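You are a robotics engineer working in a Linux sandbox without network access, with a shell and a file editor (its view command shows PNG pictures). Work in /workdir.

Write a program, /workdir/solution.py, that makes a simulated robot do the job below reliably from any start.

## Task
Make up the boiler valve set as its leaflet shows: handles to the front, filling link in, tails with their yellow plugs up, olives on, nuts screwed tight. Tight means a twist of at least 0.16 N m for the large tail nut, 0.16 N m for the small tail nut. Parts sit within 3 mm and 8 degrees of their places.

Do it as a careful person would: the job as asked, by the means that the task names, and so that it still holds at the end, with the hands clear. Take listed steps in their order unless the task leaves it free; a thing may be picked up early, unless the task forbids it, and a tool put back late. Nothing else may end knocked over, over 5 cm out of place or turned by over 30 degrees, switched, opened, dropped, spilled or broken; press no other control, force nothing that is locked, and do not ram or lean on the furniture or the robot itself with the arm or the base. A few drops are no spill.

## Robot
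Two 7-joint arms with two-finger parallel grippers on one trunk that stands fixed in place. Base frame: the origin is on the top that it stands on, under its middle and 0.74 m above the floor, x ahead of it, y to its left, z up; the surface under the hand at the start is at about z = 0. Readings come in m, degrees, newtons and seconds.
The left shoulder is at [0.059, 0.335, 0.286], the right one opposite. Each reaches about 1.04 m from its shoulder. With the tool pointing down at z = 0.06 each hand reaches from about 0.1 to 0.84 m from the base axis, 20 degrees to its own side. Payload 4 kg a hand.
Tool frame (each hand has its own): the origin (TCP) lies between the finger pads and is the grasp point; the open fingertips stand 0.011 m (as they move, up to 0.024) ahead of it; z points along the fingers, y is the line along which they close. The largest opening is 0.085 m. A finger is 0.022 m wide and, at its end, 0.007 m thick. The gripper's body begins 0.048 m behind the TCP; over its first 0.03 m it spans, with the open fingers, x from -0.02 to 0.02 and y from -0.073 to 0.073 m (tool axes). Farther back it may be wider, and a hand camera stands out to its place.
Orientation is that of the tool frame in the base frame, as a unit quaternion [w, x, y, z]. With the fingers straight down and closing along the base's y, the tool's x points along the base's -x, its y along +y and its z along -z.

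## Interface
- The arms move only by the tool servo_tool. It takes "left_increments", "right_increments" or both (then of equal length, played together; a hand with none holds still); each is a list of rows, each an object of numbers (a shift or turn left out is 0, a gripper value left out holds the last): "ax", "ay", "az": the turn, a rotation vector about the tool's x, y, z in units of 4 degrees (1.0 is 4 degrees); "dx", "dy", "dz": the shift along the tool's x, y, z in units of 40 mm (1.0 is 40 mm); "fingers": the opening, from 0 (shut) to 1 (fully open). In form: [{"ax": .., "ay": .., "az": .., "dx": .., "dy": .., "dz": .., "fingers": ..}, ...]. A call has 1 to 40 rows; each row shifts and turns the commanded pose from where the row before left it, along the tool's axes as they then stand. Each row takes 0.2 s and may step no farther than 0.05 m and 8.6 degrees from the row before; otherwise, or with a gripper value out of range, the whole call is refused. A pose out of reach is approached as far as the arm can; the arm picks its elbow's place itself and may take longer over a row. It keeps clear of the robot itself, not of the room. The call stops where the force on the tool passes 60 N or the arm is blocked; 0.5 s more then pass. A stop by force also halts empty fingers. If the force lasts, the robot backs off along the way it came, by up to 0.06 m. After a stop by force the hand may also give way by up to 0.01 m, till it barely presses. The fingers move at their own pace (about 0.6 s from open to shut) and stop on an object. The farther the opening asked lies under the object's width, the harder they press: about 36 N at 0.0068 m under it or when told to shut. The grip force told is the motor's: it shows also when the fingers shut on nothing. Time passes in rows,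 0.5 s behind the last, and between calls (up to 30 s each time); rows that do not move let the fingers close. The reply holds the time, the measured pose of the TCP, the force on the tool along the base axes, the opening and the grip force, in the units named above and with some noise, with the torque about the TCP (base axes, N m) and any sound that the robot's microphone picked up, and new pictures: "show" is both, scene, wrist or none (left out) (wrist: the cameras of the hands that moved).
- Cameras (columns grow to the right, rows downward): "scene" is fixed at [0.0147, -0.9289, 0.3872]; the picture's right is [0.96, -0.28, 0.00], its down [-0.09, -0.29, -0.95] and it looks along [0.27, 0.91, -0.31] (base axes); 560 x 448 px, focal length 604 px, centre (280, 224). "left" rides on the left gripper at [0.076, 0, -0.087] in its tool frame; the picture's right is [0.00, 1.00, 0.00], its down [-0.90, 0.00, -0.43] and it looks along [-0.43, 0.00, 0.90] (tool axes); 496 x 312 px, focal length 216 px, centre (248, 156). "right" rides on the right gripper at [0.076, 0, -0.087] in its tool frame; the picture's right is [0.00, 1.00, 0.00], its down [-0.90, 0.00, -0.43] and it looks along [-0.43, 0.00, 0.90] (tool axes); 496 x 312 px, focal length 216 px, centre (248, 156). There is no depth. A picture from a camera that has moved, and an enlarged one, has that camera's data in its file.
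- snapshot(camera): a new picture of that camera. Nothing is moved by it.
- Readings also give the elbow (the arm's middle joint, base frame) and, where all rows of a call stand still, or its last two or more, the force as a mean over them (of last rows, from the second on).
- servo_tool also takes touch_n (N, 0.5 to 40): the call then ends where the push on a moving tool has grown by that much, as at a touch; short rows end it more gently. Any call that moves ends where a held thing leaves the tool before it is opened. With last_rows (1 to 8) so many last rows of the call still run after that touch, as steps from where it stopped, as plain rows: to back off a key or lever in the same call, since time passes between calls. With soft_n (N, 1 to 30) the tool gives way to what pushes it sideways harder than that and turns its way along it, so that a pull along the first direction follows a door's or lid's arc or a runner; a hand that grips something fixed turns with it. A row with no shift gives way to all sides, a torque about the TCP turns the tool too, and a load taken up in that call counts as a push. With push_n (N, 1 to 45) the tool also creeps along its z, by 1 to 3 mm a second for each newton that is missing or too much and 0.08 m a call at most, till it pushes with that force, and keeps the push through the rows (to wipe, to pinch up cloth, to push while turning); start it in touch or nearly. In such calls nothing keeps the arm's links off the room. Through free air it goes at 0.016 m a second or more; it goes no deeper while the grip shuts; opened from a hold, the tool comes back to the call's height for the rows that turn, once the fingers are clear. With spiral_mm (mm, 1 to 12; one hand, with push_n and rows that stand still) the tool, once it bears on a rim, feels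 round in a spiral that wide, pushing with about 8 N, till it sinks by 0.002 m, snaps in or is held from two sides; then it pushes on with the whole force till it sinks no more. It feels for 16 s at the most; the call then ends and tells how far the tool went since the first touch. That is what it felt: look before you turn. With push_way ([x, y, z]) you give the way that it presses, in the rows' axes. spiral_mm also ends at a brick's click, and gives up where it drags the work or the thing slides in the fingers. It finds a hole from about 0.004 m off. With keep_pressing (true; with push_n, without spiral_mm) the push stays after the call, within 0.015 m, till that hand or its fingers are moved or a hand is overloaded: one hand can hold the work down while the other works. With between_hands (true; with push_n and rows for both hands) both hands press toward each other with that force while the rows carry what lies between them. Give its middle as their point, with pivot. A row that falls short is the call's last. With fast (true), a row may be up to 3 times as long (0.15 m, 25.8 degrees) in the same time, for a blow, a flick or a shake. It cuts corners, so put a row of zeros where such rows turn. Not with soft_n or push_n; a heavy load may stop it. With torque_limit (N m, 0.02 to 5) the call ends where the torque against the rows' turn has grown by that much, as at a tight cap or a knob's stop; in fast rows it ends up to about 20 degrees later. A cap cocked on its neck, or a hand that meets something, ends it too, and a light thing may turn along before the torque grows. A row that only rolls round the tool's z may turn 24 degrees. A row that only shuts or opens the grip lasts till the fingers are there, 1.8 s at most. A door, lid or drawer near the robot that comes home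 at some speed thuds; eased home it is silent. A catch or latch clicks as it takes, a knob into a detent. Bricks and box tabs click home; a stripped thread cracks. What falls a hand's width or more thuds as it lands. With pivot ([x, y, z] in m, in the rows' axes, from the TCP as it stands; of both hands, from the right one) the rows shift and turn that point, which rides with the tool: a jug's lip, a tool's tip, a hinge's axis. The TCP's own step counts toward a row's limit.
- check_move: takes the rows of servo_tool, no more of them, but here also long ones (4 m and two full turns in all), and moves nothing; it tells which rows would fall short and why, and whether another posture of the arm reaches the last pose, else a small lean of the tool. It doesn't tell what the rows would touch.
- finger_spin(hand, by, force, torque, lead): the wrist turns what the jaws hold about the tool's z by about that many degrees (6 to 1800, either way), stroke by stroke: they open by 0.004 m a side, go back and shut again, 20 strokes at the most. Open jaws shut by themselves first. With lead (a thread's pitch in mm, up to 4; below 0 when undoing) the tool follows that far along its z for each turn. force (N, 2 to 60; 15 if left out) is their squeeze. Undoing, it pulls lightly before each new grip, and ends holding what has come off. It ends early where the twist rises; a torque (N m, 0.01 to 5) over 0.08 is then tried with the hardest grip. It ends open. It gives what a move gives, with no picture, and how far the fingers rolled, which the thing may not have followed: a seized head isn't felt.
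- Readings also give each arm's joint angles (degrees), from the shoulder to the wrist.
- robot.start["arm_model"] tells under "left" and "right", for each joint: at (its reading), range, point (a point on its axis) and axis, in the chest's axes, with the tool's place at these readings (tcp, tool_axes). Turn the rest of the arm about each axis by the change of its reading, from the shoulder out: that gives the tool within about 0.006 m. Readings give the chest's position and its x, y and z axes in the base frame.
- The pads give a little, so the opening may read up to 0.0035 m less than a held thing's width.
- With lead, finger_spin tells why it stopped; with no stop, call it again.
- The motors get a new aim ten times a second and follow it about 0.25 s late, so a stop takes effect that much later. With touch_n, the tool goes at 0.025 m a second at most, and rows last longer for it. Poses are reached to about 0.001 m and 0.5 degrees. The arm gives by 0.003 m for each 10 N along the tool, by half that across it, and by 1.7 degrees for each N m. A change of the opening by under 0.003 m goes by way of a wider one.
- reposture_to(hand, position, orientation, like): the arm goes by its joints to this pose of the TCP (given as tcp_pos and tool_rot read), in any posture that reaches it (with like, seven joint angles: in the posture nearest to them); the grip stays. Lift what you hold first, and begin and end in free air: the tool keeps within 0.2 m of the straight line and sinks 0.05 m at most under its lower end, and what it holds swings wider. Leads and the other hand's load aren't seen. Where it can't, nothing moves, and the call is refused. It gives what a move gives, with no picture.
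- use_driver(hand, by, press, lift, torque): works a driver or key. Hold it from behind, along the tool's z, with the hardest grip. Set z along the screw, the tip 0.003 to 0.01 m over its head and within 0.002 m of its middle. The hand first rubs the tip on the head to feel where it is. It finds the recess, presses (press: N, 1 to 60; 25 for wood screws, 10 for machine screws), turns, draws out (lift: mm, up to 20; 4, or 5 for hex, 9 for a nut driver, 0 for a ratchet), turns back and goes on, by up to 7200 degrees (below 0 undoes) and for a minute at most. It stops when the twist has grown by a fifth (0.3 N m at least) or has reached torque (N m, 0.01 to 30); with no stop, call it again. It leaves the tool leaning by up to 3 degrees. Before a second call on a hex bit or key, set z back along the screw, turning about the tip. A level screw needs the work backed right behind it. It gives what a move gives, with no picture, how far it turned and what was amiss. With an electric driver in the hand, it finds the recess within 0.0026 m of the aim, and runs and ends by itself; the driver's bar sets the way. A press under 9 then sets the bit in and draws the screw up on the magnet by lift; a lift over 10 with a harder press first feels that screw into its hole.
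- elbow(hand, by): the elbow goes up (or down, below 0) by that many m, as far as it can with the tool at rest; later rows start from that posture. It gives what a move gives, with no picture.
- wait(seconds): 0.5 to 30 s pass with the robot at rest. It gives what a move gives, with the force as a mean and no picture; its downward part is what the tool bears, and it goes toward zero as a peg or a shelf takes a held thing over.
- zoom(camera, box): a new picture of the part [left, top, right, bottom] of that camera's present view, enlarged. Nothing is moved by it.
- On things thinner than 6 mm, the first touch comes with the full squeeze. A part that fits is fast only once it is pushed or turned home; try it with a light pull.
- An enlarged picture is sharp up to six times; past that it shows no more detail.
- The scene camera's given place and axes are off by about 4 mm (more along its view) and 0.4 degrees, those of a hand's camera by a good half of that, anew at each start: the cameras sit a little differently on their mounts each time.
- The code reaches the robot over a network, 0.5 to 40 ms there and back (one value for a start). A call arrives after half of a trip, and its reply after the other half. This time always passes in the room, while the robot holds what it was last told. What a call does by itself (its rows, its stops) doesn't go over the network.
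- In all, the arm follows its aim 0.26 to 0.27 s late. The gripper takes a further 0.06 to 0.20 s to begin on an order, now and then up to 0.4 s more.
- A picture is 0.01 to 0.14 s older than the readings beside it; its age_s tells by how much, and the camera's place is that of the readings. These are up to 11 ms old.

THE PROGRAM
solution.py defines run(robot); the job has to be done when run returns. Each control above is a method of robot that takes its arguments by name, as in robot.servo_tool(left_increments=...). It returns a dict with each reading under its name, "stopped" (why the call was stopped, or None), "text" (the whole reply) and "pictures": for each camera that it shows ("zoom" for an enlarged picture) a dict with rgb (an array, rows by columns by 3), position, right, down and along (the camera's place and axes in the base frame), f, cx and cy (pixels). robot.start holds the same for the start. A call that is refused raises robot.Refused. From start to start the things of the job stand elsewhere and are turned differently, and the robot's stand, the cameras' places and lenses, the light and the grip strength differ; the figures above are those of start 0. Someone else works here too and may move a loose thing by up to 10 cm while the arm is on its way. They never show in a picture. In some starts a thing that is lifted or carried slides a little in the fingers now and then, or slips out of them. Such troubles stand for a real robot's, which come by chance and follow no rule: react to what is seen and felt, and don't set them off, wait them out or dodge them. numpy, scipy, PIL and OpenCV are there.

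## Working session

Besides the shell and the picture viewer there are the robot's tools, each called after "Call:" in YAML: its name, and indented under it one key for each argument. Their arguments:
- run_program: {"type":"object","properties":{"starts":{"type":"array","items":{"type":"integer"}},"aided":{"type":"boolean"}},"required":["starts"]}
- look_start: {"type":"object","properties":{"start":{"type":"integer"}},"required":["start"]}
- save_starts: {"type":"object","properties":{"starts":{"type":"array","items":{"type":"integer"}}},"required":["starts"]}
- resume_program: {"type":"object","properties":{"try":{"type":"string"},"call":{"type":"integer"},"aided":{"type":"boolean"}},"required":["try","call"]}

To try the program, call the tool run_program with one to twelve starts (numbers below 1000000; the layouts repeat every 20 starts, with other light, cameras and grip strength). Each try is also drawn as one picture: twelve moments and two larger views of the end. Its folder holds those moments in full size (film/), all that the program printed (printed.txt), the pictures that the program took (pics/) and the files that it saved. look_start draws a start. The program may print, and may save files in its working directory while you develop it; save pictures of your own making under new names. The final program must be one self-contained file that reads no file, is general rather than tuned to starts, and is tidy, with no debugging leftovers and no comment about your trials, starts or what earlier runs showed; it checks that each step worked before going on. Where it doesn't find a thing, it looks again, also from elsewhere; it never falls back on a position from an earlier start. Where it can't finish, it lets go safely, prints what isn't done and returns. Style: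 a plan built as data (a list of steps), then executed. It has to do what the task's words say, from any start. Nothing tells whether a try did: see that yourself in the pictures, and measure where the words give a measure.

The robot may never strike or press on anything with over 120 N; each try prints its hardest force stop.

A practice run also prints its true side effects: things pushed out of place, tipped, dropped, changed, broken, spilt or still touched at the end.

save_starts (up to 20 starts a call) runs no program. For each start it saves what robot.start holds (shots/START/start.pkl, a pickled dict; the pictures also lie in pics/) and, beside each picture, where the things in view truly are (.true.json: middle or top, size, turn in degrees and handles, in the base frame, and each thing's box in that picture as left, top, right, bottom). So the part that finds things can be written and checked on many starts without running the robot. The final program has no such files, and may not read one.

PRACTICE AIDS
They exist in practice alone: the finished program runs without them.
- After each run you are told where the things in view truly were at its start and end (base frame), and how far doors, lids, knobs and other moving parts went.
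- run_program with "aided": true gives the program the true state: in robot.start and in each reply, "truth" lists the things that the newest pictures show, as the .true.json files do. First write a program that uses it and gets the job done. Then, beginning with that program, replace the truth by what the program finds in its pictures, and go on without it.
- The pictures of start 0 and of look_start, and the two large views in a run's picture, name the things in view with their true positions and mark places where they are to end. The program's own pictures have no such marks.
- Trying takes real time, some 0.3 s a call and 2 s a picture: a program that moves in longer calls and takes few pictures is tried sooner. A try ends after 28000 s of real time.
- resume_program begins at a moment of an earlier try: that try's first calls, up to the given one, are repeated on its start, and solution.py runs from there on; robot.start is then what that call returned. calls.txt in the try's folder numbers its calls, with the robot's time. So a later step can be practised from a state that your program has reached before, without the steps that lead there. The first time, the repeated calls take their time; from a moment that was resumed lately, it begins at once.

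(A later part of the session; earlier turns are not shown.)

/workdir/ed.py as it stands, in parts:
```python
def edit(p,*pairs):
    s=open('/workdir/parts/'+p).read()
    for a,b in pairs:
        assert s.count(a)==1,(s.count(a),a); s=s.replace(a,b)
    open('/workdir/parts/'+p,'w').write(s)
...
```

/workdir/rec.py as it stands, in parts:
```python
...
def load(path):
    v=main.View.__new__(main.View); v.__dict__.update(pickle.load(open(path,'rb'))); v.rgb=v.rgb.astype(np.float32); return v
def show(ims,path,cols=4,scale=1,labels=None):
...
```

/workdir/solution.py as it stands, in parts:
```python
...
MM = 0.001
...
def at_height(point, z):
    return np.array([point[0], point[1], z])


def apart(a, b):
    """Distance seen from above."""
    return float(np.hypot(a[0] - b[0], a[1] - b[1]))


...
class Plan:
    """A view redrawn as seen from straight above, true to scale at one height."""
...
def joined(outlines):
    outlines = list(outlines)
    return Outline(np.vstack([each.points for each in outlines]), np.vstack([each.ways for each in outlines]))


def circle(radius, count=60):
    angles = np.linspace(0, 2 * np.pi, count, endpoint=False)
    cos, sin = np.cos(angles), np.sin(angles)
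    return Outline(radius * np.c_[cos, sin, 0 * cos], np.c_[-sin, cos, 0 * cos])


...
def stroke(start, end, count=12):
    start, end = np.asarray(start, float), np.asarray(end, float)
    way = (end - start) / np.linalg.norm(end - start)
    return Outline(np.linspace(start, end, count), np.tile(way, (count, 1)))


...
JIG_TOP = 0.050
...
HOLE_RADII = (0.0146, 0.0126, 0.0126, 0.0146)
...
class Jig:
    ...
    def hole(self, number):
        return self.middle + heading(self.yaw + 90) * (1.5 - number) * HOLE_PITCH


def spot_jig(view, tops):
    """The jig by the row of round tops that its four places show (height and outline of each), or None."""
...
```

```bash
cd /workdir; cat > t37.py <<'E'
from exp import *
import glob
ims=[];names=[]
for d in sorted(glob.glob('runs/03[68]_start*'))[:20]:
    v=load(sorted(glob.glob(d+'/v/*r.pkl'))[0]); j=spot_jig(v,[(JIG_TOP, circle(r-0.3*MM)) for r in HOLE_RADII])
    p=Plan(v,at_height(j.middle+(0.1,0,0),0.01),(0.17,0.15),0.0014); ims.append(p.rgb[::-1,::-1]); names.append(d[-3:])
show(ims,'tmp/a.png',7,0.85,names)
E
OMP_NUM_THREADS=1 python3 t37.py; awk 'length>135' solution.py | cut -c1-160
```

```text
        self.branches = joined(stroke(np.array(one) * MM, np.array(other) * MM, 3) for one, other, _ in part.branches * 2) if part.branches else None
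            apart(point, self.jig.hole(station)) > 0.04 for station, (height, _) in enumerate(self.tops) if height > part.fitted - 0.003)
```

View /workdir/tmp/a.png

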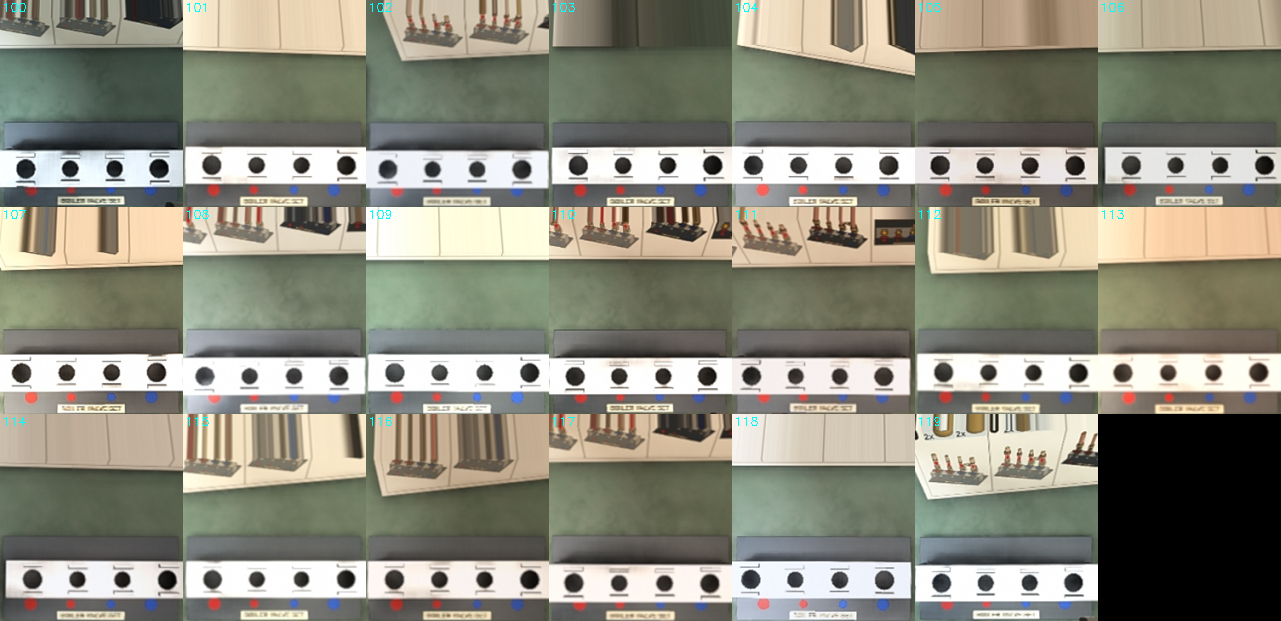

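```bash
cd /workdir && grep -n "self.branches = joined" -A2 parts/55_strays.py; grep -n "def is_loose" -A8 parts/60_job.py; awk 'length>135 {print FILENAME": "FNR": "length}' solution.py; wc -l solution.py
```

```text
47:        self.branches = joined(stroke(np.array(one) * MM, np.array(other) * MM, 3) for one, other, _ in part.branches * 2) if part.branches else None
48-        self.flanks = np.repeat([way * radius * MM for way in (-1, 1) for *_, radius in part.branches], 3)
49-        self.floors = sorted({round(z - part.length, 4) for z in upright_heights(part)})
305:    def is_loose(self, part, point):
306-        """Whether such a part here would not be one of those already fitted."""
307-        return not 0.03 < point[2] < part.fitted + 0.008 or all(
308-            apart(point, self.jig.hole(station)) > 0.04 for station, (height, _) in enumerate(self.tops) if height > part.fitted - 0.003)
309-
310-    def is_credible(self, part, seen):
311-        """Whether the sighting is of a loose part that rests on something, and not of a letter on the jig's label."""
312-        ahead, beside = np.abs((seen.top - self.jig.middle) @ turn(UP, self.jig.yaw))[:2]
313-        on_label = part.family == "olive" and seen.tilt > 45 and 0.045 < ahead < 0.075 and beside < 0.06
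solution.py: 789: 149
solution.py: 1334: 137
1761 solution.py
```

```bash
cd /workdir && cat ed.py && python3 - <<'E'
from ed import edit
edit('55_strays.py',("""        self.branches = joined(stroke(np.array(one) * MM, np.array(other) * MM, 3) for one, other, _ in part.branches * 2) if part.branches else None
""","""        self.branches = None
        if part.branches:
            self.branches = joined(stroke(np.array(one) * MM, np.array(other) * MM, 3) for one, other, _ in part.branches * 2)
"""))
edit('60_job.py',("""        return not 0.03 < point[2] < part.fitted + 0.008 or all(
            apart(point, self.jig.hole(station)) > 0.04 for station, (height, _) in enumerate(self.tops) if height > part.fitted - 0.003)
""","""        fitted = [station for station, (height, _) in enumerate(self.tops) if height > part.fitted - 0.003]
        return not 0.03 < point[2] < part.fitted + 0.008 or all(apart(point, self.jig.hole(station)) > 0.04 for station in fitted)
"""))
E
python3 build.py; python3 mk.py final; python3 unused.py; awk 'length>135 {print FILENAME": "FNR": "length}' solution.py; wc -l solution.py; python3 -c "import solution; print('ok')"
```

```text
def edit(p,*pairs):
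    s=open('/workdir/parts/'+p).read()
    for a,b in pairs:
        assert s.count(a)==1,(s.count(a),a); s=s.replace(a,b)
    open('/workdir/parts/'+p,'w').write(s)
def between(p,a,b,new):
    s=open('/workdir/parts/'+p).read(); i=s.index(a); j=s.index(b,i) if b else len(s)
    open('/workdir/parts/'+p,'w').write(s[:i]+new+s[j:])
unused def run
1763 lines; longest 132
1763 solution.py
ok
```

```bash
cd /workdir && sed -n 1,420p solution.py
```

```text
"""Makes up the boiler valve set: valves, filling link, tails, olives and nuts, in the leaflet's order."""
from copy import copy
from dataclasses import dataclass
from functools import cache
from itertools import chain, combinations, groupby, islice, product

import cv2
import numpy as np
from scipy.ndimage import distance_transform_edt, gaussian_filter1d, maximum_filter
from scipy.optimize import least_squares
from scipy.spatial.transform import Rotation

MM = 0.001
UP = np.array([0.0, 0.0, 1.0])


class Trouble(Exception):
    """A step did not come out as it should."""


class Missing(Trouble):
    """A part was looked for everywhere and not found."""


# ---------------------------------------------------------------- geometry

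def turn(axis, degrees):
    axis = np.asarray(axis, float)
    return Rotation.from_rotvec(axis / np.linalg.norm(axis) * np.radians(degrees)).as_matrix()


def down(yaw, pitch=0.0):
    """Tool axes with the fingers down and the camera towards `yaw` degrees, pitched about the closing axis."""
    return turn(UP, yaw) @ np.diag([1.0, -1.0, -1.0]) @ turn((0, 1, 0), pitch)


def heading(degrees):
    return np.array([np.cos(np.radians(degrees)), np.sin(np.radians(degrees)), 0.0])


def bearing(vector):
    return float(np.degrees(np.arctan2(vector[1], vector[0])))


def wrap(degrees, period=360.0):
    return (degrees + period / 2) % period - period / 2


def at_height(point, z):
    return np.array([point[0], point[1], z])


def apart(a, b):
    """Distance seen from above."""
    return float(np.hypot(a[0] - b[0], a[1] - b[1]))


def unit(vectors):
    return vectors / np.maximum(np.linalg.norm(vectors, axis=-1, keepdims=True), 1e-9)


def rotvec(axes):
    return np.degrees(Rotation.from_matrix(axes).as_rotvec())


def from_rotvec(degrees):
    return Rotation.from_rotvec(np.radians(degrees)).as_matrix()


def yaw_and_lean(axes):
    """Splits tool axes into the turn about the vertical and the lean (a rotation vector) that follows it."""
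    across = np.cross(-UP, axes[:, 2])
    lean = from_rotvec(across * np.degrees(np.arccos(np.clip(-axes[2, 2], -1, 1))) / max(np.linalg.norm(across), 1e-9))
    yaw = bearing((lean.T @ axes)[:, 0])
    return yaw, rotvec(down(yaw).T @ axes)


# ---------------------------------------------------------------- pictures

CAMERA_PLACE = np.array([0.0757, 0.0, -0.0873])
CAMERA_AXES = turn((0, 1, 0), -25.5) @ np.array([[0.0, -1.0, 0.0], [1.0, 0.0, 0.0], [0.0, 0.0, 1.0]])


class View:
    """A hand camera's picture with its pose; `mount` corrects the camera's seat (shift and turn)."""

    def __init__(self, picture, tcp, width, mount):
        told = np.stack([picture["right"], picture["down"], picture["along"]], axis=1)
        self.tool = Rotation.from_matrix(told).as_matrix() @ CAMERA_AXES.T
        self.tcp, self.width = np.array(tcp), width
        self.rgb = np.asarray(picture["rgb"], np.float32)
        self.f, self.centre = picture["f"], np.array([picture["cx"], picture["cy"]])
        self.seat(mount)

    def seat(self, mount):
        self.eye = self.tcp + self.tool @ (CAMERA_PLACE + mount[:3])
        self.axes = self.tool @ from_rotvec(mount[3:]) @ CAMERA_AXES

    def project(self, points):
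        local = (np.asarray(points) - self.eye) @ self.axes
        return self.centre + self.f * local[..., :2] / np.maximum(local[..., 2:], 1e-4)

    def rays(self, pixels):
        flat = (np.asarray(pixels, float) - self.centre) / self.f
        return np.concatenate([flat, np.ones(flat.shape[:-1] + (1,))], axis=-1) @ self.axes.T

    def on_level(self, pixels, z):
        rays = self.rays(pixels)
        return self.eye + rays * (z - self.eye[2]) / rays[..., 2:]

    def inside(self, pixels, margin=1.0):
        rows, columns = self.rgb.shape[:2]
        return np.all((pixels > margin) & (pixels < np.array([columns, rows]) - margin), axis=-1)

    def crop(self, point, radius, grain):
        """The part of the picture around the point, shrunk till a pixel spans `grain` there."""
        span = np.linalg.norm(point - self.eye) / self.f
        scale, middle = min(1.0, span / grain), self.project(point)
        size = np.array(self.rgb.shape[1::-1])
        left, top = np.clip(middle - 1.3 * radius / span, 0, size - 16).astype(int)
        right, bottom = np.clip(middle + 1.3 * radius / span, (left + 16, top + 16), size).astype(int)
        part = copy(self)
        part.rgb = cv2.resize(self.rgb[top:bottom, left:right], None, fx=scale, fy=scale, interpolation=cv2.INTER_AREA)
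        part.f, part.centre = self.f * scale, (self.centre - (left, top)) * scale
        return part

    def sample(self, points, image=None):
        """Colours at the given points in space."""
        pixels = (self.project(points) - 0.5).astype(np.float32)
        grid = pixels.reshape(-1, pixels.shape[-2], 2)
        image = self.rgb if image is None else image
        values = cv2.remap(image, grid[..., 0], grid[..., 1], cv2.INTER_CUBIC, borderMode=cv2.BORDER_REPLICATE)
        return values.reshape(pixels.shape[:-1] + image.shape[2:])


class Plan:
    """A view redrawn as seen from straight above, true to scale at one height."""

    def __init__(self, view, middle, half, step):
        xs, ys = (np.arange(-h, h + step / 2, step) for h in np.broadcast_to(half, 2))
        self.step = step
        self.points = np.asarray(middle) + np.stack(np.meshgrid(xs, ys, [0.0], indexing="ij"), axis=-1)[:, :, 0]
        self.rgb = np.clip(view.sample(self.points), 0, 255)
        self.seen = view.inside(view.project(self.points))
        self.edges = edge_field(self.rgb, 1.0) * self.seen[..., None]

    def follows(self, outline, yaw=0.0):
        """For each place, how well the outline would follow edges if it stood there."""
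        points, ways = (rows @ turn(UP, yaw).T for rows in (outline.points / self.step, outline.ways))
        reach = int(np.abs(points[:, :2]).max()) + 3
        along, across = (np.exp(-(np.arange(-reach, reach + 1) - points[:, [k]]) ** 2) for k in (0, 1))
        twice = 2 * np.arctan2(ways[:, [1]], -ways[:, [0]])
        kernels = ((along * wave(twice)).T @ across / (np.pi * len(points)) for wave in (np.cos, np.sin))
        return sum(cv2.filter2D(self.edges[..., k], -1, kernel.astype(np.float32), borderType=cv2.BORDER_CONSTANT)
                   for k, kernel in enumerate(kernels))

    def peaks(self, score, least, spacing):
        """Local bests of a score map, best first, as (place, score)."""
        best = (score == maximum_filter(score, 2 * int(spacing / self.step) + 1)) & (score > least)
        return sorted(zip(self.points[best], score[best].tolist()), key=lambda found: -found[1])


def edge_field(rgb, blur):
    """Edge direction (as twice its angle), with a strength that levels off so that glints do not rule."""
    smooth = cv2.GaussianBlur(np.sqrt(np.maximum(rgb, 0) + 8), (0, 0), blur)
    du, dv = (cv2.Scharr(smooth, cv2.CV_32F, *order) * blur / 32 for order in ((1, 0), (0, 1)))
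    strength = (du * du + dv * dv).sum(-1)
    twice = np.stack([(du * du - dv * dv).sum(-1), 2 * (du * dv).sum(-1)], axis=-1)
    return (twice / (np.sqrt(strength + 0.01) * (np.sqrt(strength) + 0.5))[..., None]).astype(np.float32)


class Outline:
    """Points on a part's edges with the edges' directions, in the part's own frame."""

    def __init__(self, points, ways):
        self.points, self.ways = np.asarray(points, float), np.asarray(ways, float)

    def only(self, keep):
        return Outline(self.points[keep], self.ways[keep])

    def moved(self, shift, axes=np.eye(3)):
        return Outline(np.asarray(shift) + self.points @ axes.T, self.ways @ axes.T)


def joined(outlines):
    outlines = list(outlines)
    return Outline(np.vstack([each.points for each in outlines]), np.vstack([each.ways for each in outlines]))


def circle(radius, count=60):
    angles = np.linspace(0, 2 * np.pi, count, endpoint=False)
    cos, sin = np.cos(angles), np.sin(angles)
    return Outline(radius * np.c_[cos, sin, 0 * cos], np.c_[-sin, cos, 0 * cos])


def rings(*radii):
    return joined(circle(radius * MM) for radius in radii)


def stroke(start, end, count=12):
    start, end = np.asarray(start, float), np.asarray(end, float)
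    way = (end - start) / np.linalg.norm(end - start)
    return Outline(np.linspace(start, end, count), np.tile(way, (count, 1)))


def agreement(view, edges, points, ways):
    """How well the picture's edges run along the given ones, point by point."""
    pixels = view.project(points)
    du, dv = np.moveaxis(view.project(points + ways * 0.2 * MM) - pixels, -1, 0)
    grid = (pixels - 0.5).astype(np.float32).reshape(-1, pixels.shape[-2], 2)
    found = cv2.remap(edges, grid[..., 0], grid[..., 1], cv2.INTER_LINEAR).reshape(pixels.shape)
    return (found[..., 0] * (dv * dv - du * du) - found[..., 1] * 2 * du * dv) / (du * du + dv * dv + 1e-12)


def match(views, outline, pose_of, spans, finest=0.03):
    """Fits an outline to the views, from coarse to fine.

    pose_of turns rows of parameters, scaled so that 1 moves the outline by about a millimetre, into
    places and axes. The search covers +-spans. Gives the best parameters and their score (0 to 1).
    """
    spans = np.asarray(spans, float)
    best = np.zeros((1, len(spans)))
    pixel = np.linalg.norm(pose_of(best)[0][0] - views[0].eye) / views[0].f / MM
    step = max(0.3, (np.prod(2 * spans) / 6000) ** (1 / len(spans)))
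    offsets = [np.arange(-np.ceil(span / step), np.ceil(span / step) + 1) for span in spans]
    blur = None
    while True:
        if blur != (blur := max(1.0, 0.6 * step / pixel)):
            fields = [edge_field(view.rgb, blur) for view in views]
        grid = np.stack(np.meshgrid(*offsets), axis=-1).reshape(-1, len(spans))
        trials = (best[:, None] + grid * step).reshape(-1, len(spans))
        places, axes = pose_of(trials)
        axes = np.swapaxes(axes, -1, -2)
        points, ways = np.broadcast_arrays(places[:, None] + outline.points @ axes, outline.ways @ axes)
        scores = np.mean([agreement(view, edges, points, ways).mean(-1) for view, edges in zip(views, fields)], axis=0)
        order = np.argsort(-scores)
        if step < finest:
            return trials[order[0]], float(scores[order[0]])
        best = trials[order[:1]]
        for trial in trials[order[:300]]:
            if len(best) < (5 if step > 0.2 else 1) and np.abs(best - trial).max(1).min() > 2.5 * step:
                best = np.r_[best, [trial]]
        step, offsets = step / 2, [np.arange(-2, 3)] * len(spans)


def match_level(views, outline, place, reach, yaw=0.0, swing=0.0):
    """Place and yaw of an upright part of known height, searched within `reach` and `swing`, and how sure that is."""
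    scale = np.degrees(MM / np.abs(outline.points[:, :2]).max())

    def pose_of(rows):
        yaws = yaw + scale * rows[:, 2:].sum(1, keepdims=True)
        return place + np.c_[rows[:, :2], np.zeros(len(rows))] * MM, from_rotvec(yaws * UP)

    best, score = match(views, outline, pose_of, [reach / MM] * 2 + [swing / scale] * (swing > 0))
    return place + np.r_[best[:2], 0] * MM, yaw + scale * best[2:].sum(), score


HUES = {"red": (0, 12, 0.28), "blue": (222, 20, 0.3), "green": (150, 25, 0.5), "yellow": (43, 16, 0.62),
        "brass": (38, 32, 0.22), "copper": (15, 13, 0.2), "wood": (33, 17, 0.25)}


def coloured(rgb, colour):
    """Which pixels have this colour."""
    middle, spread, least = HUES[colour]
    hue, saturation, value = np.moveaxis(cv2.cvtColor(np.clip(rgb, 0, 255).astype(np.float32), cv2.COLOR_RGB2HSV), -1, 0)
    return (np.abs(wrap(hue - middle)) < spread) & (saturation > least) & (value > 35)


# ---------------------------------------------------------------- arms

FULL_OPENING = 0.085
FINGER_WIDTH = 0.022
UPPER_ARM, FOREARM, WRIST_BACK = 0.42, 0.314, 0.325
CROSSING = 0.26
FINGER_OUTSIDE = np.array([(7, 0), (14, 7), (15, 15), (15, 24)]) * MM
FINGER_BALLS = np.array([(0, 5, 13, 9), (0, 10, -8, 12), (0, 18, -29, 16)]) * MM
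BODY_BALLS = np.array([(0, 42, -50, 20), (0, 50, -77, 23), (0, 0, -65, 22), (76, 0, -87, 26), (0, 0, -115, 42),
                       (0, 0, -170, 48), (0, 0, -240, 50), (0, 0, -325, 62), (0, 0, -400, 62)]) * MM


def fingertip(width):
    """How far the fingertips stand ahead of the TCP at this opening."""
    return 0.024 - 0.0569 + np.sqrt(0.0572 ** 2 - (width / 2 - 0.0058) ** 2)


def hand_balls(width):
    """Balls (middle and radius, in the tool's frame) that fill the hand and the wrist at this opening."""
    half = np.vstack([FINGER_BALLS + (0, width / 2, 0, 0), BODY_BALLS])
    return np.vstack([half, half * (1, -1, 1, 1)])


class Arm:
    def __init__(self, robot, side, shared):
        self.robot, self.side, self.shared = robot, side, shared
        self.mount = np.zeros(6)
        model = robot.start["arm_model"][side]
        self.way = 1 if side == "left" else -1
        self.shoulder = np.array(model["point"][1]) + np.array(robot.start["chest position"])
        self.aim = self.pose()

    def reading(self, name):
        return self.shared["reply"][f"{self.side}_{name}"]

    def pose(self):
        w, x, y, z = self.reading("tool_rot")
        return np.array(self.reading("tcp_pos")), Rotation.from_quat([x, y, z, w]).as_matrix()

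    @property
    def tcp(self):
        return self.pose()[0]

    @property
    def axes(self):
        return self.pose()[1]

    @property
    def width(self):
        return self.reading("width")

    def call(self, name, **arguments):
        try:
            return getattr(self.robot, name)(**arguments)
        except self.robot.Refused as refusal:
            raise Trouble(f"the {self.side} arm refused a move: {refusal}") from refusal

    def act(self, name, **arguments):
        self.shared["reply"] = self.call(name, **arguments)
        return self.shared["reply"]

    def play(self, poses, width=None, rest=0, **options):
        """Runs through the poses, one row each. Tells whether a limit given in the options ended the move."""
        poses = list(poses)
        poses += [poses[-1] if poses else self.aim] * rest
        for first in range(0, len(poses), 40):
            rows, (place, axes) = [], self.aim
            for next_place, next_axes in poses[first:first + 40]:
                values = np.r_[axes.T @ (next_place - place) / 0.04, rotvec(axes.T @ next_axes) / 4]
                rows.append(dict(zip(("dx", "dy", "dz", "ax", "ay", "az"), map(float, values))))
                if width is not None:
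                    rows[-1]["fingers"] = float(np.clip(width / FULL_OPENING, 0, 1))
                place, axes = next_place, next_axes
            reply = self.act("servo_tool", **{f"{self.side}_increments": rows}, **options)
            self.aim = (place, axes)
            if reply["stopped"] or np.linalg.norm(self.tcp - place) > 0.02:
                self.aim = self.pose()
                if reply["stopped"] and {"touch_n", "torque_limit"} & set(options):
                    return reply["stopped"]
                raise Trouble(f"the {self.side} arm did not get through: {reply['stopped'] or 'out of reach'}")
        return None

    def outward(self, place):
        return bearing(place - self.shoulder)

    def line(self, place, axes=None, step=0.04, swing=7.5, start=None):
        """Poses along a straight line from the present aim; the hand turns the way round that its wrist allows."""
        start = start or self.aim
        ends = []
        for end_place, end_axes in (start, (place, start[1] if axes is None else axes)):
            yaw, lean = yaw_and_lean(end_axes)
            ends.append(np.r_[end_place, self.outward(end_place) + wrap(yaw - self.outward(end_place)), lean])
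        way = ends[1] - ends[0]
        count = max(1, int(np.ceil(max(np.linalg.norm(way[:3]) / step, np.linalg.norm(way[3:]) / swing))))
        stages = (ends[0] + way * k / count for k in range(1, count + 1))
        return [(stage[:3], down(stage[3]) @ from_rotvec(stage[4:])) for stage in stages]

    @property
    def yaw(self):
        outward = self.outward(self.tcp)
        return outward + wrap(yaw_and_lean(self.axes)[0] - outward)

    def rolling(self, yaw, step=20):
        """Poses that roll the upright hand from its present aim to this yaw."""
        start = self.yaw + wrap(yaw_and_lean(self.aim[1])[0] - self.yaw)
        stages = np.linspace(start, yaw, 1 + max(1, int(np.ceil(abs(yaw - start) / step))))
        return [(self.aim[0], down(stage)) for stage in stages[1:]]

    def travel(self, place, axes, height, width=None):
        """Goes up to the height, across, and down to the place."""
        poses = [self.aim]
        if self.aim[0][2] < height - 2 * MM:
            poses += self.line(at_height(self.aim[0], height), step=0.02)
        poses += self.line(at_height(place, max(height, place[2])), axes, start=poses[-1])
        poses += self.line(place, step=0.025, start=poses[-1])
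        return self.play(poses[1:], width)

    def repose(self, place, axes):
        """Goes to the pose by the joints, which also brings the elbow back on top. False if the arm cannot."""
        outward, yaw = self.outward(place), yaw_and_lean(axes)[0]
        x, y, z, w = Rotation.from_matrix(axes).as_quat().tolist()
        try:
            self.act("reposture_to", hand=self.side, position=place.tolist(), orientation=[w, x, y, z],
                     like=[-self.way * outward, 10, 0, 110, 0, 60, -self.way * wrap(yaw - outward)])
        except Trouble:
            return False
        self.aim = self.pose()
        return True

    def cross(self, place, axes, width):
        """Takes the hand high over to the place, if need be by way of an easy pose."""
        if apart(self.aim[0], place) > 0.15 or abs(self.reading("joint angles")[2]) > 40:
            self.move(at_height(self.aim[0], max(self.aim[0][2], CROSSING)), step=0.03)
            over, midway = at_height(place, max(place[2], CROSSING)), (self.aim[0] + place) / 2
            if not self.repose(over, axes) and self.repose(self.lookout(max(midway[0], 0.36), midway[1]), down(0)):
                self.repose(over, axes)
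        return self.travel(place, axes, min(CROSSING, max(self.aim[0][2], place[2])), width)

    def lookout(self, x, y):
        """A place high over the table, as near to this one as the arm goes with ease."""
        out = np.array([np.clip(x, 0.16, 0.5), y, 0.29]) - self.shoulder
        return self.shoulder + out * min(1.0, 0.57 / np.linalg.norm(out))

    def reaches(self, point, yaw, pitch):
        """Whether the wrist would keep clear of the robot and within its reach, neither bent nor turned too far."""
        fingers = down(yaw, pitch)[:, 2]
        wrist = point - fingers * WRIST_BACK
        span = np.linalg.norm(wrist - self.shoulder)
        if not (0.268 < span < 0.68 and wrist[0] > 0.14 and apart(wrist, self.shoulder * (1, -1, 1)) > 0.14):
            return False
        droop = np.degrees(np.arccos((FOREARM ** 2 + span ** 2 - UPPER_ARM ** 2) / (2 * FOREARM * span)))
        forearm = turn(heading(self.outward(wrist) + 90), droop) @ (wrist - self.shoulder) / span
```

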